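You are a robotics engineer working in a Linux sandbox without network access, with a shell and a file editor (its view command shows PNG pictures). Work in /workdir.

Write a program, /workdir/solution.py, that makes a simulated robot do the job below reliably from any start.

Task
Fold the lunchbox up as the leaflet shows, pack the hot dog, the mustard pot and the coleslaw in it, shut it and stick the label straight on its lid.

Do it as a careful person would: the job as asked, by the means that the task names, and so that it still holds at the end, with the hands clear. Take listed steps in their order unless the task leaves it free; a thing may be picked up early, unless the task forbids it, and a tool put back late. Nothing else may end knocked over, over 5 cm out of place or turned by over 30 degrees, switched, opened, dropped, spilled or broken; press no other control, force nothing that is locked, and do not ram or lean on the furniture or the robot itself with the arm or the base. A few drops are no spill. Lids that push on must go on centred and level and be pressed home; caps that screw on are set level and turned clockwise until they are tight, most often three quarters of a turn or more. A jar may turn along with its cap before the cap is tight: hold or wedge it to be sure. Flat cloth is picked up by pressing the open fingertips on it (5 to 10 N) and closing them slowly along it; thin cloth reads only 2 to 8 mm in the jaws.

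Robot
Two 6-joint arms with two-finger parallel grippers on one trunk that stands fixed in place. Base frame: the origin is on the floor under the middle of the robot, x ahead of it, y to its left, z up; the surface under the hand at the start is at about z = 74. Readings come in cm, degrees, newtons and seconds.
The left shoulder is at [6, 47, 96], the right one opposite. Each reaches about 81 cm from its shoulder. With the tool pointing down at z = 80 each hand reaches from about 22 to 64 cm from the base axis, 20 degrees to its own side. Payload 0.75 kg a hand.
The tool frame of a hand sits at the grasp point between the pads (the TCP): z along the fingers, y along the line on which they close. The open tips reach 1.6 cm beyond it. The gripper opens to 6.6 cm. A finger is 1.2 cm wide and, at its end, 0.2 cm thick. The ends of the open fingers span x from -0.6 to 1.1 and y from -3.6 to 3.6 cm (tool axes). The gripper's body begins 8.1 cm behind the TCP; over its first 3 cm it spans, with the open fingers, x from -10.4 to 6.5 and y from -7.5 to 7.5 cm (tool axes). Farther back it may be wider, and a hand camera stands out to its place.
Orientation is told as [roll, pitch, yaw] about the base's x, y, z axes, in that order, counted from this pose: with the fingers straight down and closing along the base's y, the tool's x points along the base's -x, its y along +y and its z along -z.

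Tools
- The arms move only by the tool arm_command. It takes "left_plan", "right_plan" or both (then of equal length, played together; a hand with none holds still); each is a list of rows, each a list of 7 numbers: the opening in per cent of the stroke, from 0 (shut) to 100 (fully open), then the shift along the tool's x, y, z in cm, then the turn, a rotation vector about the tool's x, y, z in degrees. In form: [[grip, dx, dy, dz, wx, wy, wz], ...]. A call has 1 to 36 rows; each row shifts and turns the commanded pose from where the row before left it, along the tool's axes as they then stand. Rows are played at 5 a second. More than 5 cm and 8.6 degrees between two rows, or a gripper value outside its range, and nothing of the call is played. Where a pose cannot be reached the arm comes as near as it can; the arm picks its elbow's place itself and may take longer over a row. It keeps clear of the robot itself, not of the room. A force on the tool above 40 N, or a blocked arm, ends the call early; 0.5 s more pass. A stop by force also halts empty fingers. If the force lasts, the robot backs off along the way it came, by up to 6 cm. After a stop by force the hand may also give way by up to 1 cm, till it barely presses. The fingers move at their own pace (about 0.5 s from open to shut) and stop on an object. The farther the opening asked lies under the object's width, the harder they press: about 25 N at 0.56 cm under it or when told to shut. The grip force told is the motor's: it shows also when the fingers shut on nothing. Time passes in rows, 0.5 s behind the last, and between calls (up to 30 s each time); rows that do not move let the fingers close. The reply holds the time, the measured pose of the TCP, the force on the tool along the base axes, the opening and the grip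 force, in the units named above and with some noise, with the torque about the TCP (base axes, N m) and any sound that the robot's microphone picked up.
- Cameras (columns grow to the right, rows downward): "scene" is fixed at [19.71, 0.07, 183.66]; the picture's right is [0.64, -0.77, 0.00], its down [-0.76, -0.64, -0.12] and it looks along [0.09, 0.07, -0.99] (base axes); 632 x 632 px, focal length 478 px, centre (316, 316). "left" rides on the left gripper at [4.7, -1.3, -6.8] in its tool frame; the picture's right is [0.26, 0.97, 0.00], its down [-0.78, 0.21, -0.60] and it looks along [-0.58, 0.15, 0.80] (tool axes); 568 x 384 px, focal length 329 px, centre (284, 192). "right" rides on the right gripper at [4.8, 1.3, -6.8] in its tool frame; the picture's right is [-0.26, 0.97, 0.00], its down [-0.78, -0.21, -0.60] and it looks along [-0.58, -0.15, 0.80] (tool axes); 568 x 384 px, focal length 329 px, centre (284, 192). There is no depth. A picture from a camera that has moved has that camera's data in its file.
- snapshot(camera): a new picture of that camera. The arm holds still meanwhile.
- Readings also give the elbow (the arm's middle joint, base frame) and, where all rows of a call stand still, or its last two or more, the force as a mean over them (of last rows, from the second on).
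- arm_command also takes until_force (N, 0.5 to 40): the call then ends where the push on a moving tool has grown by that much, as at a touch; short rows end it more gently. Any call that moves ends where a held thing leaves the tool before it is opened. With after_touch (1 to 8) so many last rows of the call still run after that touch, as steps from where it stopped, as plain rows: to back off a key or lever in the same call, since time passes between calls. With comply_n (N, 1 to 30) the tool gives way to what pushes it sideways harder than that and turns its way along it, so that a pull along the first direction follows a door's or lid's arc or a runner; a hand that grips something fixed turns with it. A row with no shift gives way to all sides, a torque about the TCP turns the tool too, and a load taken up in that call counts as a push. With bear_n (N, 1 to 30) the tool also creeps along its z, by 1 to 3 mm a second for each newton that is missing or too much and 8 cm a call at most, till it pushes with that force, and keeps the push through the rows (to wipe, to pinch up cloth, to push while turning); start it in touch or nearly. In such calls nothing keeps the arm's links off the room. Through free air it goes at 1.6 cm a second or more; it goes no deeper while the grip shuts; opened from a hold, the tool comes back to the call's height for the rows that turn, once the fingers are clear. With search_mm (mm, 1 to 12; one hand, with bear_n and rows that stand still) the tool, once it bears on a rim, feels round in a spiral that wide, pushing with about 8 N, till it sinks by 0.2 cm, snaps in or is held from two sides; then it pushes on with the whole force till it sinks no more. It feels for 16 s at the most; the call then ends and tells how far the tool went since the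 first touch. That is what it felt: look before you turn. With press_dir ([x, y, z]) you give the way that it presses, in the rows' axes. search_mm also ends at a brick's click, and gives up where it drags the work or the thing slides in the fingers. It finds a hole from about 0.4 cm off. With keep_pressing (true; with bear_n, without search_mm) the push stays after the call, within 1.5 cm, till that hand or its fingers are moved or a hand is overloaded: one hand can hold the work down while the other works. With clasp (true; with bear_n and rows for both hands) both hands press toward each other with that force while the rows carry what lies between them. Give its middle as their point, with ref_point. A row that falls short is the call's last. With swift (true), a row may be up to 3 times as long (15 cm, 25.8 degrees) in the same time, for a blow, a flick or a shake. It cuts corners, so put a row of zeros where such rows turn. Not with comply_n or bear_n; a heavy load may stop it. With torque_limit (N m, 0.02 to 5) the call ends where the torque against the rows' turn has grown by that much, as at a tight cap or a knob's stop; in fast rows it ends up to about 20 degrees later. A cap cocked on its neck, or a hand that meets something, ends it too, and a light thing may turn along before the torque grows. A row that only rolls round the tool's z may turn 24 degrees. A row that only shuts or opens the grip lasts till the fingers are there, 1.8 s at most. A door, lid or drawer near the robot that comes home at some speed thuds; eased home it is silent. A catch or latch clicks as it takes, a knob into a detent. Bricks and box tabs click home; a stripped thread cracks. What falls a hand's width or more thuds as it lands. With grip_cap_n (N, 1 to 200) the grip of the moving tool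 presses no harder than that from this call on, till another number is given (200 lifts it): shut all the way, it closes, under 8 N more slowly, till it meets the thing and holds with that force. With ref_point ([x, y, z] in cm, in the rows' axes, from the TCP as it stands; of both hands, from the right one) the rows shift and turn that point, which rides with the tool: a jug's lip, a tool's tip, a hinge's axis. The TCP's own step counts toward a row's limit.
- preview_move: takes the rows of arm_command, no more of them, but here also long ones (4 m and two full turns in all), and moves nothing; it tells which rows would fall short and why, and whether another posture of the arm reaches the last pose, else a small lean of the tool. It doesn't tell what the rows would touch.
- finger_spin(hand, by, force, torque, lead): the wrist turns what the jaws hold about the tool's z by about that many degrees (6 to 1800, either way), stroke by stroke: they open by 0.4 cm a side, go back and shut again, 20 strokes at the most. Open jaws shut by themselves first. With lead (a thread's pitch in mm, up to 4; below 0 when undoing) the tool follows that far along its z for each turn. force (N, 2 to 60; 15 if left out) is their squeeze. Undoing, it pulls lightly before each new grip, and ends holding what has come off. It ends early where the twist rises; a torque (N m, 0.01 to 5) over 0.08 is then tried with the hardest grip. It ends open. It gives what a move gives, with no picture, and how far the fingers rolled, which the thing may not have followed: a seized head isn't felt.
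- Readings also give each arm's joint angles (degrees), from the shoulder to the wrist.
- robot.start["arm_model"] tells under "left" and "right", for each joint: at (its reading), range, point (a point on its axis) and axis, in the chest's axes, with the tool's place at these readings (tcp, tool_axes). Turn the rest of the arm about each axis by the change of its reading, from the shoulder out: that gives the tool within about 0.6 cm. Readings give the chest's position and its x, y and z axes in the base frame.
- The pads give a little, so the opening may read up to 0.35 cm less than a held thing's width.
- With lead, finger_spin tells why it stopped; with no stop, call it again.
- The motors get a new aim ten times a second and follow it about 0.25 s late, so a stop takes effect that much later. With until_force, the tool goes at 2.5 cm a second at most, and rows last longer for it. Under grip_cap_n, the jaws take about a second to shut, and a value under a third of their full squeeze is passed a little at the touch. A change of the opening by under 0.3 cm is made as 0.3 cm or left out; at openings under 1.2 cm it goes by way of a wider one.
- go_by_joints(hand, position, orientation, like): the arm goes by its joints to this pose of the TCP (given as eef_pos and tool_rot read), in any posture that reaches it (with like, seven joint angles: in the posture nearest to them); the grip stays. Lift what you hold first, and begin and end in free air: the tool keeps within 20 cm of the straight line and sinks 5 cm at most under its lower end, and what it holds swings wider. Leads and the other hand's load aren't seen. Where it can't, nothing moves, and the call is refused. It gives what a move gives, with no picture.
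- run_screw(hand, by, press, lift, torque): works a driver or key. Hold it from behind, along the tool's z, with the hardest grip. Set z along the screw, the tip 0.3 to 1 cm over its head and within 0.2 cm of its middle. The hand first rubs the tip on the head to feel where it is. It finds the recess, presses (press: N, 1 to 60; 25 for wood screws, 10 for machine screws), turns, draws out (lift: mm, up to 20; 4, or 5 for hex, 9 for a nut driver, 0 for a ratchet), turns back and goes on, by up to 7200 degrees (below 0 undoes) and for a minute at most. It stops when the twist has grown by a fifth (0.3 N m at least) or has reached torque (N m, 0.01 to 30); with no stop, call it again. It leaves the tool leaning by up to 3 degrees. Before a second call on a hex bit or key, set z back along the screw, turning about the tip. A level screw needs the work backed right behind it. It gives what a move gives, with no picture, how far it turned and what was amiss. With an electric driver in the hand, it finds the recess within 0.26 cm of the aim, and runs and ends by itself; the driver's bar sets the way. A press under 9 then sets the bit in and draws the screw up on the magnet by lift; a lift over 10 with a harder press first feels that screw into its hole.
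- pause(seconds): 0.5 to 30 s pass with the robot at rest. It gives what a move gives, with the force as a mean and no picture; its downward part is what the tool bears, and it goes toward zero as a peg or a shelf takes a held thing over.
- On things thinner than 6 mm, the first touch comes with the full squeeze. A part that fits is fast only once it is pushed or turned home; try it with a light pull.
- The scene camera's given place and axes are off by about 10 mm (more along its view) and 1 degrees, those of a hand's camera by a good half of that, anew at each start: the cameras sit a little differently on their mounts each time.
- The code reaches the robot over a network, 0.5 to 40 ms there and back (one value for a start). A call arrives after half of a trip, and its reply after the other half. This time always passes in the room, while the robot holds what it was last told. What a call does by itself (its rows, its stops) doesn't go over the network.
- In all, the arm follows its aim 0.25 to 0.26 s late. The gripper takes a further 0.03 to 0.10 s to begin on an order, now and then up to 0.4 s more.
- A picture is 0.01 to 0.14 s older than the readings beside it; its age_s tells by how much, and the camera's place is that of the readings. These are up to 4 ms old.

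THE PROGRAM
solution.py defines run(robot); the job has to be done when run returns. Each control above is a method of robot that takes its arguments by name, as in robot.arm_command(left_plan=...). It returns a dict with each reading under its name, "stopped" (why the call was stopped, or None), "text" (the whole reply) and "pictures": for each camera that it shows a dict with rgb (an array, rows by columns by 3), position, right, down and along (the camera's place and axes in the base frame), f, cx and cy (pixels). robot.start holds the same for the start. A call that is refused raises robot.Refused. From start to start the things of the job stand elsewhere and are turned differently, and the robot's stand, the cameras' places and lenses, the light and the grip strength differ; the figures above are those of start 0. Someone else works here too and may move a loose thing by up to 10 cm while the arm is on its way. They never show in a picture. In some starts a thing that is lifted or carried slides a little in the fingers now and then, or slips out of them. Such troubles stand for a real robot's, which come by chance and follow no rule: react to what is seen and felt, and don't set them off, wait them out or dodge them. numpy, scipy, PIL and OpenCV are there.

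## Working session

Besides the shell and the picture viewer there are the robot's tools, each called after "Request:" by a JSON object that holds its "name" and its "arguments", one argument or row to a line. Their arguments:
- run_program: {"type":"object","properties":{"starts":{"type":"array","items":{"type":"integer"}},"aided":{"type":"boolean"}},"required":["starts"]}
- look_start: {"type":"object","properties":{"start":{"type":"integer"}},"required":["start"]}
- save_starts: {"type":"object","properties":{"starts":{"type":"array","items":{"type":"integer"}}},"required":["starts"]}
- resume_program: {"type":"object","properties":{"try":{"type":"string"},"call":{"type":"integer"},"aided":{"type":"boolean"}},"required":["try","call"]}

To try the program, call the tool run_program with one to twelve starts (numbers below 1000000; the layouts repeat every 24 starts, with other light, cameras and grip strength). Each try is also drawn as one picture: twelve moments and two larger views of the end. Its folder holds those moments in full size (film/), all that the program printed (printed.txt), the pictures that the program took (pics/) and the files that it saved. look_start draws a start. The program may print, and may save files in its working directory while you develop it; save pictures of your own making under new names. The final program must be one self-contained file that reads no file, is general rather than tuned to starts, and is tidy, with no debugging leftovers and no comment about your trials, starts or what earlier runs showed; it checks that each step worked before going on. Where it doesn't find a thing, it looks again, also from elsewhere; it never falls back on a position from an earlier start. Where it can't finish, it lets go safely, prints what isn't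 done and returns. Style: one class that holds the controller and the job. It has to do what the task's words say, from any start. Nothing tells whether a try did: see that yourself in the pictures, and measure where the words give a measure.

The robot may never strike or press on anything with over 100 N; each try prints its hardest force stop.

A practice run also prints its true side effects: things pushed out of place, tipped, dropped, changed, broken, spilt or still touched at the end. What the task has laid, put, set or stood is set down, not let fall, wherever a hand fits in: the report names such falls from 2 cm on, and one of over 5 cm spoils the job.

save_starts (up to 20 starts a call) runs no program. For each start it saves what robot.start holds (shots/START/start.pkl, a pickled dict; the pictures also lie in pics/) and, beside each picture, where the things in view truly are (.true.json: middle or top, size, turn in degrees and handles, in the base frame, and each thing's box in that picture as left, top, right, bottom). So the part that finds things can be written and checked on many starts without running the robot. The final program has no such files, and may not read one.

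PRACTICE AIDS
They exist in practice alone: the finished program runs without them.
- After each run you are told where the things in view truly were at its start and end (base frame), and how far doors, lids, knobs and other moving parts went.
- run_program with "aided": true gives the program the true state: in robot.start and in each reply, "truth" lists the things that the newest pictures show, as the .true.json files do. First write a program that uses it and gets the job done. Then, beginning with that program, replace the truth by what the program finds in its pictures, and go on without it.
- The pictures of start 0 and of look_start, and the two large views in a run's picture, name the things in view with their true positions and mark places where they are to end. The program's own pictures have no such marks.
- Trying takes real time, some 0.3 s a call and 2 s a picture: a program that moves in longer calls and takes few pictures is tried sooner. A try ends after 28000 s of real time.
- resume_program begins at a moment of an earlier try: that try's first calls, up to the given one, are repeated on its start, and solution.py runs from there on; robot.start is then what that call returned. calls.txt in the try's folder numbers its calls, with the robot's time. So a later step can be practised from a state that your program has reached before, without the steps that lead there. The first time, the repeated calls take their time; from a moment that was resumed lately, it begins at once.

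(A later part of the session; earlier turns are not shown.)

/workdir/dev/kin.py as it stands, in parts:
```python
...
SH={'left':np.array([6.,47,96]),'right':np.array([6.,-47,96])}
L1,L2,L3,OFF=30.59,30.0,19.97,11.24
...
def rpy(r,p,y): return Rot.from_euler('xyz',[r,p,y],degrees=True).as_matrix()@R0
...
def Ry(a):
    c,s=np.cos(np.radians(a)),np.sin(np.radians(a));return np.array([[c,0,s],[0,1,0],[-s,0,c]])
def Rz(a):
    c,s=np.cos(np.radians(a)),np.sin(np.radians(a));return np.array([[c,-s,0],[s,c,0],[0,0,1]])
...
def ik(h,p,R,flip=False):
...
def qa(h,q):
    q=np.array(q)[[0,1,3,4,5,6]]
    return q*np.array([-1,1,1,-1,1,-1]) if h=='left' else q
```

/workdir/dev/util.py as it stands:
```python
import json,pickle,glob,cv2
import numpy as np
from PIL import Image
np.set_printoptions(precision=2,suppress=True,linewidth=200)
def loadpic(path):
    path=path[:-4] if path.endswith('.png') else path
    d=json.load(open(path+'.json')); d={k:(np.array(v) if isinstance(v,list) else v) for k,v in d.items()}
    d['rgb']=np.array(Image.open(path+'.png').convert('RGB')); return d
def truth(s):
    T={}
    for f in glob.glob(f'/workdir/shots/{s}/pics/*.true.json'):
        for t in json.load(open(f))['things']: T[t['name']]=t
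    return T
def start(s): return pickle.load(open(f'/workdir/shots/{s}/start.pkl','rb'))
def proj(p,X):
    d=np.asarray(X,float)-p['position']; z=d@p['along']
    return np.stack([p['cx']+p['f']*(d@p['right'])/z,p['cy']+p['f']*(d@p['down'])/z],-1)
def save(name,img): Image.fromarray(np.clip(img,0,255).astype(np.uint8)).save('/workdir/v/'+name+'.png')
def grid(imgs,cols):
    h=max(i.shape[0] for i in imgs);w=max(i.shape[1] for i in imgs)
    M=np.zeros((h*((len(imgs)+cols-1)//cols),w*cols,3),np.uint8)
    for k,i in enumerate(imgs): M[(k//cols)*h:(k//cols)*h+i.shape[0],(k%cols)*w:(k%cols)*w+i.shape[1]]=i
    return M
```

Request:
{"name": "run_program", "arguments": {
  "starts": [5,7,16],
  "aided": true
}}

```text
start 5: the program ran to its end; ended at 84 s after 76 calls; force stops 0; side effects: none; picture: runs/005_start5/film.png
truly, at the start (base frame, cm): lunchbox middle [28.4, 3.4, 74.1], turned -85.0 degrees; hot dog middle [28.0, 33.9, 75.8], turned -180.0 degrees; lunchbox inside top [28.8, 3.4, 74.3], turned -85.0 degrees; mustard pot middle [44.0, 47.1, 75.3], turned 131.0 degrees; coleslaw middle [42.8, 35.3, 75.7], turned 57.0 degrees; label middle [31.0, -33.8, 81.5], turned -111.0 degrees; lunchbox right outer wall middle [29.6, -10.1, 74.1], turned to 0.0 degrees (shut 90.0, open 0.0); lunchbox front wall middle [18.9, 2.6, 74.1], turned to 0.0 degrees (shut 90.0, open 0.0); lunchbox back wall middle [37.9, 4.2, 74.1], turned to -0.0 degrees (shut 90.0, open 0.0); lunchbox right wall top middle [29.9, -13.5, 74.1], turned to 0.0 degrees (shut 90.0, open 0.0); lunchbox right front ear middle [20.1, -10.2, 74.1], turned to -0.0 degrees (shut 90.0, open 0.0); lunchbox right back ear middle [38.9, -8.6, 74.1], turned to 0.0 degrees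 (shut 90.0, open 0.0); lunchbox left inner wall middle [26.6, 23.7, 74.1], turned to 0.0 degrees (shut 90.0, open 0.0); lunchbox right inner wall middle [30.2, -16.9, 74.1], turned to 0.0 degrees (shut 90.0, open 0.0); lunchbox left back ear middle [36.7, 17.0, 74.1], turned to 0.0 degrees (shut 90.0, open 0.0); lunchbox left wall top middle [26.9, 20.3, 74.1], turned to 0.0 degrees (shut 90.0, open 0.0)
truly, at the end (base frame, cm): lunchbox middle [28.4, 3.4, 74.1], turned -85.0 degrees; hot dog middle [28.0, 33.9, 75.8], turned -180.0 degrees; lunchbox inside top [28.8, 3.4, 74.3], turned -85.0 degrees; mustard pot middle [44.0, 47.1, 75.3], turned 131.0 degrees; coleslaw middle [42.8, 35.3, 75.7], turned 57.0 degrees; label middle [31.0, -33.8, 81.5], turned -111.0 degrees; pink runner stone middle [35.0, -56.0, 74.9], turned -90.0 degrees; thumb nut middle [25.0, -54.5, 74.8], turned 180.0 degrees; crank arm middle [43.1, -60.7, 76.8], turned -90.0 degrees; label feeder middle [33.5, -34.7, 77.7], turned -111.0 degrees; thumb nut middle [25.0, -60.5, 74.8], turned 180.0 degrees; grey bed stone middle [35.0, -65.0, 74.9], turned -90.0 degrees; mill bridge middle [48.5, -61.5, 76.4], turned -90.0 degrees; catch cup middle [26.0, -68.0, 76.7], turned -90.0 degrees; parts rest middle [46.5, -61.5, 74.8], turned -90.0 degrees; lunchbox left inner wall middle [26.6, 23.7, 74.1], turned to 0.0 degrees (shut 90.0, open 0.0)
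truly, parts that move: lunchbox right outer wall turns from 90 (shut) to 0 (open) degrees: 0 at the start, 0 to 0 on the way, 0 at the end; lunchbox front wall turns from 90 (shut) to 0 (open) degrees: 0 at the start, 0 to 0 on the way, 0 at the end; lunchbox back wall turns from 90 (shut) to 0 (open) degrees: -0 at the start, -0 to -0 on the way, -0 at the end; lunchbox right wall top turns from 90 (shut) to 0 (open) degrees: 0 at the start, 0 to 0 on the way, 0 at the end; lunchbox right front ear turns from 90 (shut) to 0 (open) degrees: -0 at the start, -0 to -0 on the way, -0 at the end; lunchbox right back ear turns from 90 (shut) to 0 (open) degrees: 0 at the start, 0 to 0 on the way, 0 at the end; lunchbox left inner wall turns from 90 (shut) to 0 (open) degrees: 0 at the start, 0 to 0 on the way, 0 at the end; lunchbox right inner wall turns from 90 (shut) to 0 (open) degrees: 0 at the start, 0 to 0 on the way, 0 at the end
1.7 86.5] err [ 0.3   0.23 -1.07] [ 1.8  0.3 -0.2] F [7.3, -10.8, -2.7] gap 6.6
38.5 left cmd [31.6 15.7 86.7] err [ 0.05  0.04 -0.9 ] [ 1.3  0.2 -0.2] F [6.2, -8.4, -2.7] gap 6.6
41.7 left cmd [31.6 25.7 91.7] err [ 0.21 -0.21 -0.45] [ 0.6  0.1 -0.2] F [7.4, -6.9, -2.8] gap 6.6
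44.0 left cmd [ 34.  52. 104.] err [-0.2  -0.25 -0.11] [-0.5 -0.5 -0.2] F [-8.6, -3.2, -6.0] gap 6.6
47.0 right cmd [ 37.5 -14.1  87.1] err [-0.16 -0.26  0.46] [ 0.6 -0.  -0.1] F [-8.8, -10.0, 0.9] gap 6.6
48.8 right cmd [33.3  3.  93.7] err [ 0.06 -0.2   0.53] [ 0.3 -0.2  0.2] F [-10.9, -18.7, -4.8] gap 6.6
50.5 right cmd [29.3  0.8 91.5] err [0.19 0.16 0.14] [ 0.7 -0.2 -0.3] F [4.3, 9.0, 2.3] gap 6.6
51.5 right cmd [29.3  0.8 91.5] err [0.18 0.14 0.11] [ 0.6 -0.2 -0.3] F [3.9, 7.0, 2.2] gap 6.6
52.5 right cmd [29.3  0.8 91.5] err [0.17 0.12 0.09] [ 0.6 -0.2 -0.3] F [4.5, 6.5, 1.9] gap 6.6
53.4 right cmd [29.3  0.8 91.5] err [0.14 0.11 0.08] [ 0.5 -0.1 -0.3] F [3.2, 6.8, 2.0] gap 6.6
54.7 right cmd [31.4 -3.2 93.5] err [-0.19  0.01  0.45] [ 0.5 -0.2  0.4] F [-12.0, -20.9, -5.1] gap 6.6
57.1 right cmd [33.9 -0.7 88. ] err [-0.2   0.06 -1.2 ] [-0.9  1.1  0.1] F [9.1, 11.2, -3.3] gap 6.6
59.3 right cmd [34.2 -7.3 88.9] err [ 0.01 -0.16  0.28] [ 0.3  0.1 -0.4] F [-8.9, -12.1, -2.5] gap 6.6
61.3 right cmd [31.4 -1.9 88.5] err [ 0.   -0.06  0.48] [ 0.3 -0.2 -0.4] F [-2.7, -4.6, 0.8] gap 6.6
62.7 right cmd [ 35.1 -10.2  94.3] err [-0.24  0.01 -1.51] [-1.2  1.2  0. ] F [-0.9, -0.2, -6.3] gap 6.6
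63.9 right cmd [30.6 -9.4 93.7] err [ 0.13  0.07 -0.89] [-0.9  0.9 -0.2] F [9.2, 15.0, 0.2] gap 6.6
65.6 right cmd [40.1 -4.5 86.9] err [0.09 0.25 0.95] [ 0.7 -0.7  0. ] F [1.6, 2.4, 4.4] gap 6.6
68.0 right cmd [ 40.7 -13.5  91.5] err [-0.34 -0.1  -1.47] [-1.   1.9 -0.2] F [0.8, 1.3, -4.6] gap 6.6
70.2 right cmd [39.2 -2.7 86.8] err [0.25 0.15 1.03] [ 0.8 -0.5 -0.2] F [0.8, 2.6, 3.9] gap 6.6
73.2 right cmd [ 34.8 -16.3  91.5] err [ 0.06  0.26 -0.65] [-0.3  0.4  0.2] F [9.0, 8.9, -2.7] gap 6.6
75.0 right cmd [31.4  2.7 93.5] err [ 0.03 -0.22  0.56] [ 0.5 -0.1  0.1] F [-11.1, -20.0, -4.6] gap 6.6
77.2 right cmd [ 27.1 -13.3  89.6] err [-0.    0.17 -0.25] [-0.2  0.3 -0.2] F [7.4, 9.1, -3.4] gap 6.6
80.3 right cmd [31.7 -8.  94.2] err [-0.06 -0.2   0.46] [ 0.5 -0.1 -0.5] F [-9.0, -12.3, -3.6] gap 6.6
81.9 right cmd [ 31.7 -18.   99.2] err [ 0.02  0.2  -0.43] [-0.1  0.8  0.5] F [8.0, 10.4, 2.7] gap 6.6
84.5 right cmd [ 34. -52. 104.] err [-0.32 -0.01 -0.54] [ 1.7 -0.1 -0.1] F [-9.2, 2.4, -5.7] gap 6.6

start 7: the program ran to its end; ended at 82 s after 76 calls; force stops 0; side effects: none; picture: runs/005_start7/film.png
truly, at the start (base frame, cm): lunchbox middle [33.2, 6.5, 74.1], turned -76.0 degrees; hot dog middle [29.1, 36.6, 75.8], turned -22.0 degrees; lunchbox inside top [33.6, 6.6, 74.3], turned -76.0 degrees; mustard pot middle [43.1, 29.4, 75.3], turned -20.0 degrees; coleslaw middle [43.0, 45.0, 75.7], turned -3.0 degrees; label middle [45.8, -31.7, 81.5], turned -66.0 degrees; lunchbox right outer wall middle [36.5, -6.6, 74.1], turned to 0.0 degrees (shut 90.0, open 0.0); lunchbox right wall top middle [37.4, -10.0, 74.1], turned to 0.0 degrees (shut 90.0, open 0.0); lunchbox right front ear middle [27.3, -8.3, 74.1], turned to -0.0 degrees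 (shut 90.0, open 0.0); lunchbox right back ear middle [45.5, -3.6, 74.1], turned to 0.0 degrees (shut 90.0, open 0.0); lunchbox right inner wall middle [38.3, -13.3, 74.1], turned to 0.0 degrees (shut 90.0, open 0.0); lunchbox front wall middle [24.0, 4.1, 74.1], turned to 0.0 degrees (shut 90.0, open 0.0); lunchbox back wall middle [42.5, 8.9, 74.1], turned to -0.0 degrees (shut 90.0, open 0.0); lunchbox left back ear middle [39.1, 21.3, 74.1], turned to 0.0 degrees (shut 90.0, open 0.0); lunchbox left inner wall middle [28.1, 26.3, 74.1], turned to 0.0 degrees (shut 90.0, open 0.0); lunchbox right lid wing middle [54.5, 0.0, 74.1], turned to 0.0 degrees (shut 90.0, open 0.0)
truly, at the end (base frame, cm): lunchbox middle [33.2, 6.5, 74.1], turned -76.0 degrees; hot dog middle [29.1, 36.6, 75.8], turned -22.0 degrees; lunchbox inside top [33.6, 6.6, 74.3], turned -76.0 degrees; mustard pot middle [43.1, 29.4, 75.3], turned -20.0 degrees; coleslaw middle [43.0, 45.0, 75.7], turned -3.0 degrees; label middle [45.8, -31.7, 81.5], turned -66.0 degrees; pink runner stone middle [35.0, -56.0, 74.9], turned -90.0 degrees; thumb nut middle [25.0, -54.5, 74.8], turned -180.0 degrees; crank arm middle [43.1, -60.7, 76.8], turned -90.0 degrees; thumb nut middle [25.0, -60.5, 74.8], turned -180.0 degrees; grey bed stone middle [35.0, -65.0, 74.9], turned -90.0 degrees; mill bridge middle [48.5, -61.5, 76.4], turned -90.0 degrees; catch cup middle [26.0, -68.0, 76.7], turned -90.0 degrees; parts rest middle [46.5, -61.5, 74.8], turned -90.0 degrees; label feeder middle [48.1, -30.6, 77.7], turned -66.0 degrees; lunchbox left inner wall middle [28.1, 26.3, 74.1], turned to 0.0 degrees (shut 90.0, open 0.0)
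truly, parts that move: lunchbox right outer wall turns from 90 (shut) to 0 (open) degrees: 0 at the start, 0 to 0 on the way, 0 at the end; lunchbox right wall top turns from 90 (shut) to 0 (open) degrees: 0 at the start, 0 to 0 on the way, 0 at the end; lunchbox right front ear turns from 90 (shut) to 0 (open) degrees: -0 at the start, -0 to -0 on the way, -0 at the end; lunchbox right back ear turns from 90 (shut) to 0 (open) degrees: 0 at the start, 0 to 0 on the way, 0 at the end; lunchbox right inner wall turns from 90 (shut) to 0 (open) degrees: 0 at the start, 0 to 0 on the way, 0 at the end; lunchbox front wall turns from 90 (shut) to 0 (open) degrees: 0 at the start, 0 to 0 on the way, 0 at the end; lunchbox back wall turns from 90 (shut) to 0 (open) degrees: -0 at the start, -0 to -0 on the way, -0 at the end; lunchbox left back ear turns from 90 (shut) to 0 (open) degrees: 0 at the start, 0 to 0 on the way, 0 at the end
.13] [ 0.1 -0.4  0.2] F [-8.9, 6.0, 0.0] gap 6.6
34.7 left cmd [35.9 15.7 90.9] err [ 0.18  0.33 -1.02] [ 1.3  0.7 -0. ] F [10.1, -8.4, -1.7] gap 6.6
36.4 left cmd [35.9 25.7 95.9] err [ 0.1  -0.15 -0.73] [ 0.5  0.3 -0.3] F [8.9, -7.5, -1.6] gap 6.6
38.5 left cmd [ 34.  52. 104.] err [-0.09  0.02 -0.55] [-1.   0.4 -0.2] F [-2.4, -1.3, -5.9] gap 6.6
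41.7 right cmd [41.4 -9.5 92.9] err [-0.21 -0.23  0.23] [0.3 0.4 0. ] F [-11.9, -8.8, -0.2] gap 6.6
43.4 right cmd [35.1  0.2 86.6] err [ 0.16 -0.18  0.46] [ 0.6 -0.1 -0.2] F [-8.1, -15.1, -1.3] gap 6.6
46.0 right cmd [35.2  7.1 94. ] err [ 0.14 -0.06 -1.46] [-1.3  0.7  0.1] F [9.3, 15.1, -0.2] gap 6.6
46.9 right cmd [35.2  7.1 94. ] err [ 0.12 -0.06 -1.46] [-1.3  0.7  0.1] F [8.7, 15.5, -1.9] gap 6.6
47.8 right cmd [35.2  7.1 94. ] err [ 0.11 -0.07 -1.45] [-1.3  0.7  0.1] F [8.4, 14.1, -0.9] gap 6.6
48.8 right cmd [35.2  7.1 94. ] err [ 0.1  -0.08 -1.44] [-1.3  0.7  0.1] F [7.9, 13.0, -3.1] gap 6.6
50.5 right cmd [31.9  8.2 87.6] err [ 0.11 -0.26  0.55] [ 0.2 -0.4 -0.5] F [-8.3, -15.5, -1.2] gap 6.6
53.2 right cmd [36.4 -6.  92.8] err [-0.04  0.26 -1.02] [-0.7  0.9 -0.2] F [8.4, 11.8, -0.9] gap 6.6
54.8 right cmd [ 42.4 -11.4  95.5] err [-0.2   0.07  0.35] [ 0.8 -0.1  0.4] F [-13.5, -14.3, -5.8] gap 6.6
57.5 right cmd [41.1 -6.2 91.1] err [-0.15  0.04 -1.17] [-0.8  0.9  0.6] F [15.1, 10.7, -1.2] gap 6.6
60.4 right cmd [32.4 -2.4 96. ] err [ 0.09 -0.11  0.45] [ 0.5 -0.1 -0.4] F [-11.6, -22.4, -6.5] gap 6.6
62.6 right cmd [37.1 -1.  92.1] err [-0.08  0.13  0.39] [ 0.3 -0.2  0.3] F [-2.5, -4.0, 1.3] gap 6.6
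63.9 right cmd [36.  -1.2 89.4] err [-0.01 -0.06 -1.23] [-1.2  0.7 -0.5] F [10.7, 17.3, -0.1] gap 6.6
65.9 right cmd [32.5 -7.8 93.5] err [-0.02  0.26 -0.79] [-0.4  0.2  0.7] F [9.0, 12.2, -1.3] gap 6.6
68.8 right cmd [ 33.4 -13.3  93.8] err [ 0.02  0.16 -0.54] [-0.6  0.3  0.2] F [5.8, 10.7, 0.0] gap 6.6
71.5 right cmd [ 32.3 -12.4  95.6] err [-0.13 -0.18  0.42] [ 0.6 -0.4  0.6] F [-6.6, -6.5, -2.3] gap 6.6
73.7 right cmd [ 41.5 -10.4  86.4] err [-0.22  0.11  0.42] [ 0.6 -0.1 -0.1] F [-11.3, -12.4, -0.6] gap 6.6
75.8 right cmd [41.8 -4.9 89.8] err [-0.04 -0.08 -1.11] [-0.9  0.8 -0. ] F [9.2, 12.5, -2.2] gap 6.6
77.8 right cmd [40.5 -9.4 94.6] err [-0.15  0.06  0.48] [ 0.3 -0.5  0.5] F [-11.7, -12.1, -4.2] gap 6.6
79.7 right cmd [ 40.5 -19.4  99.6] err [ 0.18  0.26 -0.7 ] [-0.1  0.8  0.4] F [11.5, 9.7, 1.8] gap 6.6
82.2 right cmd [ 34. -52. 104.] err [-0.05  0.01 -0.96] [1.6 1.1 0.4] F [-0.6, 0.0, -7.3] gap 6.6

start 16: the program ran to its end; ended at 93 s after 76 calls; force stops 0; side effects: none; picture: runs/005_start16/film.png
truly, at the start (base frame, cm): lunchbox middle [33.1, 5.2, 74.1], turned -57.0 degrees; hot dog middle [34.5, 36.4, 75.8], turned -6.0 degrees; lunchbox inside top [33.4, 5.4, 74.3], turned -57.0 degrees; mustard pot middle [47.0, 40.4, 75.3], turned 85.0 degrees; coleslaw middle [56.0, 36.5, 75.7], turned -40.0 degrees; label middle [35.9, -30.5, 81.5], turned -123.0 degrees; lunchbox left back ear middle [33.9, 21.1, 74.1], turned to 0.0 degrees (shut 90.0, open 0.0); lunchbox left lid wing middle [42.6, 25.3, 74.1], turned to 0.0 degrees (shut 90.0, open 0.0); lunchbox left inner wall middle [21.8, 22.2, 74.1], turned to 0.0 degrees (shut 90.0, open 0.0); lunchbox left wall top middle [23.7, 19.4, 74.1], turned to 0.0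 degrees (shut 90.0, open 0.0); lunchbox left outer wall middle [25.6, 16.5, 74.1], turned to 0.0 degrees (shut 90.0, open 0.0); lunchbox front wall middle [25.1, 0.0, 74.1], turned to 0.0 degrees (shut 90.0, open 0.0); lunchbox lid middle [48.9, 15.6, 74.1], turned to -0.0 degrees (shut 90.0, open 0.0); lunchbox back wall middle [41.1, 10.5, 74.1], turned to -0.0 degrees (shut 90.0, open 0.0); lunchbox right front ear middle [32.3, -10.7, 74.1], turned to -0.0 degrees (shut 90.0, open 0.0); lunchbox right outer wall middle [40.5, -6.1, 74.1], turned to 0.0 degrees (shut 90.0, open 0.0)
truly, at the end (base frame, cm): lunchbox middle [33.1, 5.2, 74.1], turned -57.0 degrees; hot dog middle [34.5, 36.4, 75.8], turned -6.0 degrees; lunchbox inside top [33.4, 5.4, 74.3], turned -57.0 degrees; label middle [35.9, -30.5, 81.5], turned -123.0 degrees; pink runner stone middle [35.0, -56.0, 74.9], turned -90.0 degrees; thumb nut middle [25.0, -54.5, 74.8], turned 180.0 degrees; crank arm middle [43.1, -60.7, 76.8], turned -90.0 degrees; thumb nut middle [25.0, -60.5, 74.8], turned 180.0 degrees; grey bed stone middle [35.0, -65.0, 74.9], turned -90.0 degrees; mill bridge middle [48.5, -61.5, 76.4], turned -90.0 degrees; catch cup middle [26.0, -68.0, 76.7], turned -90.0 degrees; label feeder middle [38.0, -31.9, 77.7], turned -123.0 degrees; parts rest middle [46.5, -61.5, 74.8], turned -90.0 degrees; lunchbox left lid wing middle [42.6, 25.3, 74.1], turned to 0.0 degrees (shut 90.0, open 0.0); lunchbox left back ear middle [33.9, 21.1, 74.1], turned to 0.0 degrees (shut 90.0, open 0.0); iron mill base middle [39.0, -85.0, 79.4], turned -90.0 degrees
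truly, parts that move: lunchbox left back ear turns from 90 (shut) to 0 (open) degrees: 0 at the start, 0 to 0 on the way, 0 at the end; lunchbox left lid wing turns from 90 (shut) to 0 (open) degrees: 0 at the start, 0 to 0 on the way, 0 at the end; lunchbox left inner wall turns from 90 (shut) to 0 (open) degrees: 0 at the start, 0 to 0 on the way, 0 at the end; lunchbox left wall top turns from 90 (shut) to 0 (open) degrees: 0 at the start, 0 to 0 on the way, 0 at the end; lunchbox left outer wall turns from 90 (shut) to 0 (open) degrees: 0 at the start, 0 to 0 on the way, 0 at the end; lunchbox front wall turns from 90 (shut) to 0 (open) degrees: 0 at the start, 0 to 0 on the way, 0 at the end; lunchbox lid turns from 90 (shut) to 0 (open) degrees: -0 at the start, -0 to -0 on the way, -0 at the end; lunchbox back wall turns from 90 (shut) to 0 (open) degrees: -0 at the start, -0 to -0 on the way, -0 at the end
gap 6.61
42.4 left cmd [41.3 18.6 90.3] err [-0.17 -0.04  0.21] [ 0.1 -0.3 -0.4] F [-12.4, 9.8, -2.6] gap 6.61
44.8 left cmd [41.3 28.6 95.3] err [ 0.2  -0.11 -0.76] [ 0.6  1.  -0.3] F [11.9, -6.3, 0.2] gap 6.61
46.9 left cmd [ 34.  52. 104.] err [ 0.05 -0.37 -0.82] [-0.9  1.  -0.3] F [0.0, -1.4, -7.9] gap 6.61
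49.9 right cmd [31.5 -9.4 94.8] err [-0.06 -0.43  0.22] [ 0.1 -0.  -0.1] F [-6.0, -9.1, -1.5] gap 6.61
51.7 right cmd [31.2 -3.2 89.4] err [-0.01 -0.11  0.29] [ 0.4 -0.  -0.3] F [-7.1, -14.1, -2.2] gap 6.61
53.8 right cmd [ 33.4 -10.8  86.6] err [-0.04  0.16 -0.7 ] [-0.7  0.7  0.2] F [8.9, 11.0, -2.4] gap 6.61
54.8 right cmd [ 33.4 -10.8  86.6] err [-0.05  0.15 -0.7 ] [-0.7  0.7  0.2] F [8.0, 11.4, -2.8] gap 6.61
55.7 right cmd [ 33.4 -10.8  86.6] err [-0.06  0.13 -0.7 ] [-0.7  0.7  0.2] F [7.6, 9.8, -3.0] gap 6.61
56.7 right cmd [ 33.4 -10.8  86.6] err [-0.07  0.12 -0.7 ] [-0.7  0.7  0.1] F [7.1, 9.4, -1.8] gap 6.61
58.2 right cmd [33.3 -4.2 87.4] err [ 0.01 -0.12  0.36] [ 0.7 -0.1  0.2] F [-10.0, -17.1, -2.7] gap 6.61
60.2 right cmd [ 43.1 -13.9  91. ] err [-0.06 -0.02 -1.01] [-0.5  1.4  0.2] F [10.6, 9.6, 0.1] gap 6.61
63.0 right cmd [45.7 -8.2 94.4] err [-0.07 -0.24  0.27] [ 0.2  0.  -0.3] F [-14.5, -11.5, -3.3] gap 6.61
65.9 right cmd [ 32.4 -13.1  92.5] err [-0.01 -0.08 -0.55] [-0.6  0.7  0. ] F [8.7, 9.2, -0.7] gap 6.61
68.7 right cmd [42.8 -9.8 90. ] err [-0.23 -0.05  0.27] [ 0.3  0.1 -0.2] F [-12.2, -8.5, -1.2] gap 6.61
71.9 right cmd [40.3 -7.8 94.2] err [-0.06 -0.08  0.28] [ 0.5 -0.1  0.4] F [-12.3, -17.5, -4.2] gap 6.61
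74.5 right cmd [43.1 -5.3 91.6] err [-0.13 -0.04  0.43] [-0.  -0.2  0.1] F [-14.3, -16.6, -4.3] gap 6.61
76.3 right cmd [35.  -8.4 93. ] err [ 0.11 -0.02 -0.85] [-0.8  0.8  0.2] F [9.2, 12.7, -0.6] gap 6.61
79.2 right cmd [46.  -9.7 89.9] err [-0.08 -0.02  0.26] [ 0.3 -0.1  0. ] F [-14.9, -12.9, -2.6] gap 6.61
81.0 right cmd [43.8 -3.1 87.1] err [-0.   -0.25  0.27] [-0.3 -0.  -0.3] F [-13.8, -13.3, 0.4] gap 6.61
83.6 right cmd [ 39.  -14.1  90.5] err [ 0.15 -0.09 -0.59] [-0.7  0.6 -0.2] F [8.8, 8.0, -2.7] gap 6.61
85.8 right cmd [34.9 -3.3 88. ] err [ 0.03 -0.33  0.45] [ 0.1 -0.5  0.2] F [-8.6, -14.8, -1.1] gap 6.61
87.8 right cmd [39.2 -6.5 92. ] err [-0.07  0.05  0.26] [ 0.3  0.2 -0.2] F [-12.0, -16.5, -4.1] gap 6.61
90.7 right cmd [ 39.2 -16.5  97. ] err [ 0.12  0.06 -0.86] [-0.6  0.8  0.6] F [10.8, 10.6, 1.8] gap 6.61
93.5 right cmd [ 34. -52. 104.] err [ 0.11  0.18 -0.91] [ 1.4  1.2 -0. ] F [0.4, 1.0, -7.0] gap 6.61
```

```bash
cd /workdir; ls runs; cat runs/*_start5/printed.txt
```

```text
003_start1
004_start1
005_start16
005_start5
005_start7
3.4 left cmd [ 34.  52. 104.] err [ 0.15 -0.01 -0.28] [-0.4  0.9  0.2] F [10.2, 1.3, 5.3] gap 6.6
3.4 right cmd [ 34. -52. 104.] err [-0.25 -0.09 -0.34] [ 1.2  0.1 -0.1] F [-7.1, 1.7, -2.0] gap 6.6
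dict_keys(['stopped', 'text', 'taken', 'truth', 'pictures'])
6.2 left cmd [40.4 21.9 90.7] err [-0.08  0.38  0.05] [0.5 0.1 0.4] F [-9.1, 6.7, -0.6] gap 6.6
8.0 left cmd [39.4  5.9 89.1] err [ 0.29  0.31 -0.05] [ 0.2 -0.3 -0. ] F [-11.2, 15.1, -2.2] gap 6.6
10.6 left cmd [39.8  7.2 90.8] err [ 0.04  0.07 -1.7 ] [1.9 0.7 0.1] F [12.0, -14.0, -0.6] gap 6.6
11.5 left cmd [39.8  7.2 90.8] err [ 0.04  0.09 -1.69] [1.9 0.7 0.1] F [11.7, -12.7, -0.6] gap 6.6
12.5 left cmd [39.8  7.2 90.8] err [ 0.03  0.1  -1.68] [1.9 0.7 0.1] F [11.5, -12.5, -1.4] gap 6.6
13.4 left cmd [39.8  7.2 90.8] err [ 0.03  0.11 -1.67] [1.9 0.7 0.1] F [10.0, -11.8, 0.4] gap 6.6
15.9 left cmd [31.6 22.1 95.2] err [ 0.13 -0.08 -0.57] [ 1.   0.3 -0.3] F [9.6, -5.8, 0.7] gap 6.6
19.1 left cmd [35.2 18.  92.8] err [-0.12  0.25 -0.02] [0.3 0.  0.1] F [-8.1, 6.9, -2.2] gap 6.6
21.1 left cmd [32.  13.6 88.7] err [ 0.05  0.23 -0.  ] [ 0.1 -0.5  0. ] F [-7.2, 10.0, -0.9] gap 6.6
22.9 left cmd [31.7  7.4 87.1] err [-0.    0.15 -1.33] [ 1.8  0.5 -0.2] F [9.2, -10.8, -3.2] gap 6.6
24.5 left cmd [34.3 15.6 89.6] err [ 0.1  -0.1  -0.97] [1.1 0.4 0.4] F [7.8, -10.4, -2.6] gap 6.6
26.3 left cmd [41.1 14.9 87.3] err [-0.22  0.27  0.04] [ 0.8 -0.2 -0.3] F [-10.6, 7.8, 0.9] gap 6.6
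28.0 left cmd [42.1 21.6 92.5] err [-0.05  0.13 -1.33] [1.2 1.3 0.2] F [2.9, -1.9, -4.3] gap 6.6
30.4 left cmd [38.  17.6 88.5] err [ 0.28  0.18 -0.62] [0.9 0.2 0.3] F [7.1, -6.7, -0.5] gap 6.6
31.8 left cmd [39.8 17.  88.5] err [ 0.01  0.18 -0.02] [ 0.5 -0.3 -0.2] F [-10.1, 9.2, -1.3] gap 6.6
33.2 left cmd [37.7 21.7 95.8] err [ 0.18 -0.16 -0.73] [ 1.1  0.6 -0.1] F [9.4, -6.8, 0.8] gap 6.6
35.4 left cmd [34.7 11.9 88.7] err [ 0.08  0.18 -0.08] [ 0.6 -0.5  0.1] F [-7.9, 11.1, -0.7] gap 6.6
36.5 left cmd [28.6 11.7 86.5] err [ 0.3   0.23 -1.07] [ 1.8  0.3 -0.2] F [7.3, -10.8, -2.7] gap 6.6
38.5 left cmd [31.6 15.7 86.7] err [ 0.05  0.04 -0.9 ] [ 1.3  0.2 -0.2] F [6.2, -8.4, -2.7] gap 6.6
41.7 left cmd [31.6 25.7 91.7] err [ 0.21 -0.21 -0.45] [ 0.6  0.1 -0.2] F [7.4, -6.9, -2.8] gap 6.6
44.0 left cmd [ 34.  52. 104.] err [-0.2  -0.25 -0.11] [-0.5 -0.5 -0.2] F [-8.6, -3.2, -6.0] gap 6.6
47.0 right cmd [ 37.5 -14.1  87.1] err [-0.16 -0.26  0.46] [ 0.6 -0.  -0.1] F [-8.8, -10.0, 0.9] gap 6.6
48.8 right cmd [33.3  3.  93.7] err [ 0.06 -0.2   0.53] [ 0.3 -0.2  0.2] F [-10.9, -18.7, -4.8] gap 6.6
50.5 right cmd [29.3  0.8 91.5] err [0.19 0.16 0.14] [ 0.7 -0.2 -0.3] F [4.3, 9.0, 2.3] gap 6.6
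51.5 right cmd [29.3  0.8 91.5] err [0.18 0.14 0.11] [ 0.6 -0.2 -0.3] F [3.9, 7.0, 2.2] gap 6.6
52.5 right cmd [29.3  0.8 91.5] err [0.17 0.12 0.09] [ 0.6 -0.2 -0.3] F [4.5, 6.5, 1.9] gap 6.6
53.4 right cmd [29.3  0.8 91.5] err [0.14 0.11 0.08] [ 0.5 -0.1 -0.3] F [3.2, 6.8, 2.0] gap 6.6
54.7 right cmd [31.4 -3.2 93.5] err [-0.19  0.01  0.45] [ 0.5 -0.2  0.4] F [-12.0, -20.9, -5.1] gap 6.6
57.1 right cmd [33.9 -0.7 88. ] err [-0.2   0.06 -1.2 ] [-0.9  1.1  0.1] F [9.1, 11.2, -3.3] gap 6.6
59.3 right cmd [34.2 -7.3 88.9] err [ 0.01 -0.16  0.28] [ 0.3  0.1 -0.4] F [-8.9, -12.1, -2.5] gap 6.6
61.3 right cmd [31.4 -1.9 88.5] err [ 0.   -0.06  0.48] [ 0.3 -0.2 -0.4] F [-2.7, -4.6, 0.8] gap 6.6
62.7 right cmd [ 35.1 -10.2  94.3] err [-0.24  0.01 -1.51] [-1.2  1.2  0. ] F [-0.9, -0.2, -6.3] gap 6.6
63.9 right cmd [30.6 -9.4 93.7] err [ 0.13  0.07 -0.89] [-0.9  0.9 -0.2] F [9.2, 15.0, 0.2] gap 6.6
65.6 right cmd [40.1 -4.5 86.9] err [0.09 0.25 0.95] [ 0.7 -0.7  0. ] F [1.6, 2.4, 4.4] gap 6.6
68.0 right cmd [ 40.7 -13.5  91.5] err [-0.34 -0.1  -1.47] [-1.   1.9 -0.2] F [0.8, 1.3, -4.6] gap 6.6
70.2 right cmd [39.2 -2.7 86.8] err [0.25 0.15 1.03] [ 0.8 -0.5 -0.2] F [0.8, 2.6, 3.9] gap 6.6
73.2 right cmd [ 34.8 -16.3  91.5] err [ 0.06  0.26 -0.65] [-0.3  0.4  0.2] F [9.0, 8.9, -2.7] gap 6.6
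75.0 right cmd [31.4  2.7 93.5] err [ 0.03 -0.22  0.56] [ 0.5 -0.1  0.1] F [-11.1, -20.0, -4.6] gap 6.6
77.2 right cmd [ 27.1 -13.3  89.6] err [-0.    0.17 -0.25] [-0.2  0.3 -0.2] F [7.4, 9.1, -3.4] gap 6.6
80.3 right cmd [31.7 -8.  94.2] err [-0.06 -0.2   0.46] [ 0.5 -0.1 -0.5] F [-9.0, -12.3, -3.6] gap 6.6
81.9 right cmd [ 31.7 -18.   99.2] err [ 0.02  0.2  -0.43] [-0.1  0.8  0.5] F [8.0, 10.4, 2.7] gap 6.6
84.5 right cmd [ 34. -52. 104.] err [-0.32 -0.01 -0.54] [ 1.7 -0.1 -0.1] F [-9.2, 2.4, -5.7] gap 6.6
```

```bash
cd /workdir/dev && cat >> kin.py <<'EOF'
def jac(h,a):
    A=Rz(a[0]); e=SH[h]+A@Ry(a[1]+OFF)[:,2]*L1
    B=A@Ry(a[1]+a[2]); w=e+B[:,2]*L2
    Cc=B@Rz(a[3]); D=Cc@Ry(a[4]); p=w+D[:,2]*L3
    ax=[np.array([0,0,1.]),A[:,1],A[:,1],B[:,2],Cc[:,1],D[:,2]]; pt=[SH[h],SH[h],e,w,w,w]
    return np.array([np.r_[np.cross(x,p-o),x] for x,o in zip(ax,pt)]).T
EOF
cat > t2.py <<'EOF'
from util import *
from kin import *
for s in (5,7,16):
    log=pickle.load(open(f'../runs/005_start{s}/log.pkl','rb'))
    for h in SH:
        E=[];TA=[];FK=[];prev=None;D=[];A=[]
        for l in log:
            if l['kind']!='go' or h not in l['hands']: continue
            r=l['rep']; am=ik(h,r[h+'_eef_pos'],rpy(*r[h+'_tool_rot'])); ac=ik(h,l['p'][h],l['R'][h]); aq=qa(h,r[h+'_joint angles'])
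            J=jac(h,am); tau=J[:3].T@np.array(r[h+'_force'])/100+J[3:].T@np.array(r[h+'_torque'])
            FK.append(am-aq); E.append(am-ac); TA.append(tau); A.append(am)
            if s==5 and h=='right' and prev is not None: print(am.round(0),(am-prev).round(0),am-ac,tau)
            prev=am
        E=np.array(E);TA=np.array(TA)
        print(s,h,'fkdiff',np.mean(FK,0),np.std(FK,0))
        for j in range(6):
            c=np.polyfit(TA[:,j],E[:,j],1); print('  j',j,'deg/Nm %.2f off %.2f res %.2f'%(c[0],c[1],np.std(E[:,j]-np.polyval(c,TA[:,j]))),'E range',np.percentile(E[:,j],[0,15,85,100]),'tau',np.percentile(TA[:,j],[0,15,85,100]))
EOF
python3 t2.py
```

```text
5 left fkdiff [ 0.01 -0.01  0.03 -0.03 -0.04 -0.02] [0.03 0.04 0.05 0.04 0.05 0.05]
  j 0 deg/Nm -0.01 off -0.08 res 0.19 E range [-0.42 -0.27  0.14  0.33] tau [-0.74 -0.33  0.4   0.75]
  j 1 deg/Nm -0.86 off 1.26 res 0.70 E range [-0.7  -0.35  2.12  2.24] tau [-1.2  -0.38  1.2   2.21]
  j 2 deg/Nm 0.13 off -0.08 res 0.17 E range [-0.84 -0.63  0.41  0.88] tau [-4.67 -4.03  4.15  5.18]
  j 3 deg/Nm 0.01 off 0.59 res 0.40 E range [-0.58  0.33  0.97  1.14] tau [-0.41 -0.26  0.16  0.45]
  j 4 deg/Nm -0.05 off 0.01 res 0.24 E range [-0.58 -0.26  0.28  0.56] tau [-3.55 -2.99  2.47  3.46]
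  j 5 deg/Nm 0.53 off -0.36 res 0.29 E range [-0.89 -0.67 -0.13  0.28] tau [-0.08 -0.02  0.04  0.07]
[46. 25. 91.  0. 64. -8.] [ 57.  39. -19.  -1. -21.   3.] [-0.25 -1.16  0.97  0.43 -0.27 -0.29] [-0.29  0.94  4.39 -0.14  2.89  0.03]
[59. 39. 54.  6. 78. 18.] [ 13.  14. -37.   5.  14.  27.] [-0.17 -0.8   0.45  0.04  0.03 -0.37] [ 0.35  3.11  6.17 -0.14  4.42 -0.04]
[64. 40. 58. -1. 83. -7.] [  5.   0.   4.  -6.   5. -26.] [-0.16 -0.1  -0.1   0.14 -0.52  0.16] [-0.01 -1.95 -3.33  0.07 -2.27  0.06]
[64. 40. 58. -1. 83. -7.] [ 0.  0. -0. -0.  0.  0.] [-0.15 -0.05 -0.12  0.12 -0.45  0.16] [-0.26 -1.72 -2.75 -0.02 -1.79  0.03]
[64. 39. 58. -1. 83. -7.] [ 0. -0.  0. -0. -0.  0.] [-0.15 -0.11  0.01  0.12 -0.52  0.16] [-0.69 -1.56 -2.62 -0.17 -1.76  0.06]
[64. 40. 58. -1. 83. -7.] [ 0.  0. -0. -0.  0.  0.] [-0.12 -0.07 -0.03  0.11 -0.42  0.19] [ 0.03 -1.6  -2.58  0.11 -1.7   0.03]
[ 61.  43.  48.  -4. 101.   7.] [-3.  3. -9. -3. 18. 15.] [ 0.19 -0.84  0.61 -0.   -0.29 -0.21] [ 0.04  2.85  5.92  0.27  4.27 -0.07]
[51. 29. 93. 39. 39.  4.] [-11. -13.  44.  43. -62.  -3.] [ 0.13  1.56 -0.42  0.16  0.26  0.15] [-0.96  0.66 -3.35  0.33 -2.07 -0.03]
[55. 29. 80. -0. 69. -6.] [  4.  -0. -12. -39.  31. -10.] [-0.23 -0.59  0.45  0.27 -0.11  0.11] [0.04 1.98 4.97 0.12 2.75 0.06]
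[ 61.  36.  68.   0.  75. -47.] [  6.   7. -12.   0.   5. -41.] [-0.02 -0.64  0.2  -0.04  0.1   0.36] [-0.03  0.18  1.46  0.1   1.28  0.08]
[ 55.  34.  66.  -6.  93. -53.] [-6. -2. -2. -6. 18. -6.] [ 0.13  1.53  0.5   0.29 -0.41  0.1 ] [ 0.26  2.7   1.48  0.33 -0.42  0.02]
[ 61.  28.  76. -10.  86. -35.] [ 6. -6. 10. -3. -7. 18.] [-0.24  1.55 -0.73  0.32  0.36 -0.22] [ 0.23 -0.4  -4.52 -0.22 -3.2  -0.05]
[ 46.  33.  80.  18.  51. -63.] [-15.   5.   4.  27. -34. -29.] [ 0.14 -0.83 -0.31 -0.09  0.11  0.18] [ 0.25 -2.4  -2.1   0.27 -0.49 -0.05]
[  44.   31.   76.    0.   77. -108.] [ -2.  -2.  -4. -18.  26. -44.] [-0.08  1.66  0.17  0.67  0.23 -0.02] [ 0.14  2.12  0.84  0.13 -0.35  0.04]
[ 58.  27.  95. -33.  26. -36.] [ 14.  -4.  19. -33. -51.  72.] [-0.13 -0.85 -0.43  0.31  0.32 -0.3 ] [ 0.38 -2.17 -2.06 -0.11 -0.55  0.06]
[43. 16. 98. 10. 64. -6.] [-15. -11.   3.  43.  38.  30.] [ 0.17  1.19 -0.44  0.11 -0.23 -0.1 ] [-0.21  0.23 -3.58  0.05 -2.77 -0.05]
[61. 41. 50.  4. 85. 26.] [ 19.  25. -48.  -6.  21.  32.] [-0.21 -1.09  0.93  0.2  -0.31 -0.31] [ 0.44  2.79  5.91  0.05  4.4  -0.05]
[ 56.   3. 126.  11.  25.  56.] [ -6. -39.  76.   8. -60.  30.] [ 0.14  0.63 -0.3  -0.02 -0.06  0.38] [-0.58  0.8  -2.92  0.04 -1.58  0.04]
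[ 56.  22.  82.   2.  75. -24.] [ -0.  19. -44.  -9.  49. -80.] [-0.16 -0.92  0.56  0.19 -0.11  0.31] [0.3  1.64 4.94 0.11 2.83 0.02]
[ 48.   1. 103.   1.  66.  -3.] [ -7. -21.  21.  -1.  -8.  21.] [-0.12  0.86 -0.27  0.62  0.03 -0.77] [ 0.36 -0.49 -4.22  0.22 -2.47 -0.01]
[-11. -14. 110.   2.  84. -12.] [-60. -16.   7.   1.  18.  -9.] [-1.33 -0.35  1.38  1.69 -0.8  -1.41] [0.14 0.66 3.65 0.11 1.65 0.05]
5 right fkdiff [-0.   -0.02  0.03  0.01 -0.05  0.05] [0.03 0.05 0.06 0.07 0.08 0.07]
  j 0 deg/Nm -0.22 off -0.17 res 0.35 E range [-1.33 -0.24  0.14  0.19] tau [-0.96 -0.29  0.34  0.44]
  j 1 deg/Nm 0.01 off 0.02 res 0.94 E range [-1.16 -0.85  1.48  1.66] tau [-2.4  -1.71  2.61  3.11]
  j 2 deg/Nm 0.12 off 0.13 res 0.28 E range [-0.73 -0.41  0.78  1.38] tau [-4.52 -3.35  4.97  6.17]
  j 3 deg/Nm -0.16 off 0.32 res 0.41 E range [-0.09  0.01  0.59  1.69] tau [-0.22 -0.14  0.26  0.33]
  j 4 deg/Nm -0.02 off -0.15 res 0.30 E range [-0.8  -0.44  0.21  0.36] tau [-3.2  -2.24  2.88  4.42]
  j 5 deg/Nm 1.74 off -0.15 res 0.44 E range [-1.41 -0.36  0.19  0.38] tau [-0.07 -0.05  0.06  0.08]
7 left fkdiff [ 0.02 -0.02  0.04 -0.03 -0.06 -0.01] [0.02 0.04 0.06 0.05 0.06 0.06]
  j 0 deg/Nm 0.21 off 0.09 res 0.23 E range [-0.25 -0.17  0.32  0.71] tau [-0.81 -0.48  0.6   0.74]
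  j 1 deg/Nm -1.05 off 1.34 res 0.52 E range [-0.62 -0.44  1.56  2.16] tau [-0.51 -0.01  1.39  2.34]
  j 2 deg/Nm 0.11 off 0.08 res 0.25 E range [-0.88 -0.44  0.62  0.88] tau [-4.38 -3.78  4.44  5.26]
  j 3 deg/Nm 0.66 off 0.43 res 0.38 E range [-0.91  0.23  0.7   0.86] tau [-0.39 -0.25  0.15  0.38]
  j 4 deg/Nm -0.05 off -0.10 res 0.24 E range [-0.64 -0.35  0.14  0.42] tau [-3.19 -2.48  2.76  3.48]
  j 5 deg/Nm -2.19 off -0.13 res 0.40 E range [-0.91 -0.51  0.13  1.  ] tau [-0.06 -0.02  0.03  0.05]
7 right fkdiff [-0.01 -0.02  0.04  0.   -0.05  0.06] [0.03 0.04 0.06 0.05 0.05 0.07]
  j 0 deg/Nm -0.05 off -0.11 res 0.31 E range [-0.98 -0.25  0.14  0.21] tau [-2.21 -0.57  0.52  1.55]
  j 1 deg/Nm -0.61 off 0.95 res 0.79 E range [-1.03 -0.83  1.56  1.6 ] tau [-1.26 -0.32  2.    2.97]
  j 2 deg/Nm 0.12 off 0.11 res 0.31 E range [-0.69 -0.45  0.84  1.25] tau [-5.32 -4.2   5.16  5.64]
  j 3 deg/Nm 0.11 off 0.23 res 0.40 E range [-0.44 -0.09  0.45  1.36] tau [-0.83 -0.14  0.15  0.44]
  j 4 deg/Nm -0.06 off -0.04 res 0.27 E range [-0.7  -0.38  0.35  0.4 ] tau [-3.75 -3.07  3.16  4.46]
  j 5 deg/Nm -0.09 off -0.25 res 0.45 E range [-1.48 -0.55  0.19  0.5 ] tau [-0.08 -0.05  0.05  0.08]
16 left fkdiff [-0.   -0.02  0.04 -0.04 -0.06 -0.03] [0.03 0.05 0.06 0.06 0.06 0.06]
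  j 0 deg/Nm -0.07 off -0.11 res 0.16 E range [-0.33 -0.29  0.08  0.19] tau [-0.73 -0.15  0.6   1.11]
  j 1 deg/Nm -0.47 off 1.19 res 0.75 E range [-0.74 -0.32  1.56  1.95] tau [-0.31 -0.07  2.01  3.29]
  j 2 deg/Nm 0.11 off -0.12 res 0.33 E range [-0.8  -0.65  0.57  0.95] tau [-4.55 -3.91  5.13  5.49]
  j 3 deg/Nm 0.74 off 0.46 res 0.37 E range [-0.71  0.11  0.7   0.91] tau [-0.31 -0.21  0.04  0.16]
  j 4 deg/Nm -0.00 off 0.08 res 0.26 E range [-0.48 -0.23  0.33  0.51] tau [-3.19 -2.26  3.32  4.16]
  j 5 deg/Nm 1.64 off -0.31 res 0.35 E range [-0.79 -0.73  0.12  0.26] tau [-0.06 -0.03  0.09  0.1 ]
16 right fkdiff [-0.   -0.01  0.02  0.02 -0.01  0.02] [0.03 0.03 0.05 0.04 0.06 0.06]
  j 0 deg/Nm -0.05 off -0.12 res 0.24 E range [-1.01 -0.21  0.13  0.14] tau [-1.11 -0.48  0.37  1.31]
  j 1 deg/Nm -0.67 off 0.92 res 0.60 E range [-1.05 -0.8   1.31  1.42] tau [-0.6  -0.21  2.29  2.94]
  j 2 deg/Nm 0.12 off -0.00 res 0.34 E range [-0.82 -0.64  0.83  1.07] tau [-4.45 -4.13  5.45  5.71]
  j 3 deg/Nm 0.84 off 0.26 res 0.31 E range [-0.36  0.03  0.36  1.16] tau [-0.46 -0.31  0.13  0.23]
  j 4 deg/Nm -0.08 off 0.11 res 0.27 E range [-0.72 -0.31  0.4   0.51] tau [-2.95 -2.57  3.72  4.08]
  j 5 deg/Nm 1.54 off -0.21 res 0.32 E range [-1.11 -0.51  0.03  0.35] tau [-0.08 -0.04  0.03  0.06]
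```

```bash
cd /workdir/dev && cat >> util.py <<'EOF'
def boxpose(T):
    """x,y,yaw(deg) of the blank from truth"""
    M={'lunchbox':(0,0),'lunchbox back wall':(9.55,0),'lunchbox front wall':(-9.55,0),'lunchbox lid':(18.96,0)}
    for n,s in(('left',1),('right',-1)):
        M[f'lunchbox {n} outer wall']=(0,13.5*s);M[f'lunchbox {n} wall top']=(0,16.98*s);M[f'lunchbox {n} inner wall']=(0,20.42*s)
        M[f'lunchbox {n} back ear']=(9.42,12.86*s);M[f'lunchbox {n} front ear']=(-9.42,12.86*s);M[f'lunchbox {n} lid wing']=(19.07,11.56*s)
    a=np.array([complex(*M[n]) for n in M if n in T]);b=np.array([complex(*T[n]['centre'][:2]) for n in M if n in T])
    r=np.sum((b-b.mean())*np.conj(a-a.mean()));r/=abs(r);c=b.mean()-r*a.mean()
    return np.array([c.real,c.imag,np.degrees(np.angle(r))])
def rectify(p,pose,xr=(34,-16),yr=(27,-27),res=.05,z=74.25,gridstep=0):
    xs=np.arange(xr[0],xr[1],-res);ys=np.arange(yr[0],yr[1],-res)
    X,Y=np.meshgrid(xs,ys,indexing='ij');c,s=np.cos(np.radians(pose[2])),np.sin(np.radians(pose[2]))
    uv=proj(p,np.stack([pose[0]+c*X-s*Y,pose[1]+s*X+c*Y,X*0+z],-1)).astype(np.float32)-.5
    im=cv2.remap(p['rgb'],uv[...,0],uv[...,1],cv2.INTER_CUBIC)
    if gridstep:
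        for x in range(-100,100,gridstep):
            for y in range(-100,100,gridstep): cv2.circle(im,(round((yr[0]-y)/res),round((xr[0]-x)/res)),2 if x%10==0 and y%10==0 else 1,(0,0,255),-1)
    return im
EOF
cat > t3.py <<'EOF'
from util import *
ims=[]
for s in (5,7):
    log=pickle.load(open(f'../runs/005_start{s}/log.pkl','rb'))
    p=[l for l in log if l['kind']=='snap'][0]['pic']
    ims.append(rectify(p,boxpose(truth(s)),res=.06,gridstep=2))
save('a',grid(ims,2))
log=pickle.load(open(f'../runs/005_start7/log.pkl','rb'))
P=[l['pic'] for l in log if l['kind']=='snap'][1:]
save('b',grid([rectify(p,boxpose(truth(7)),res=.16,gridstep=10) for p in P[::2]][:15],5))
EOF
python3 t3.py
```

```text
(no output)
```

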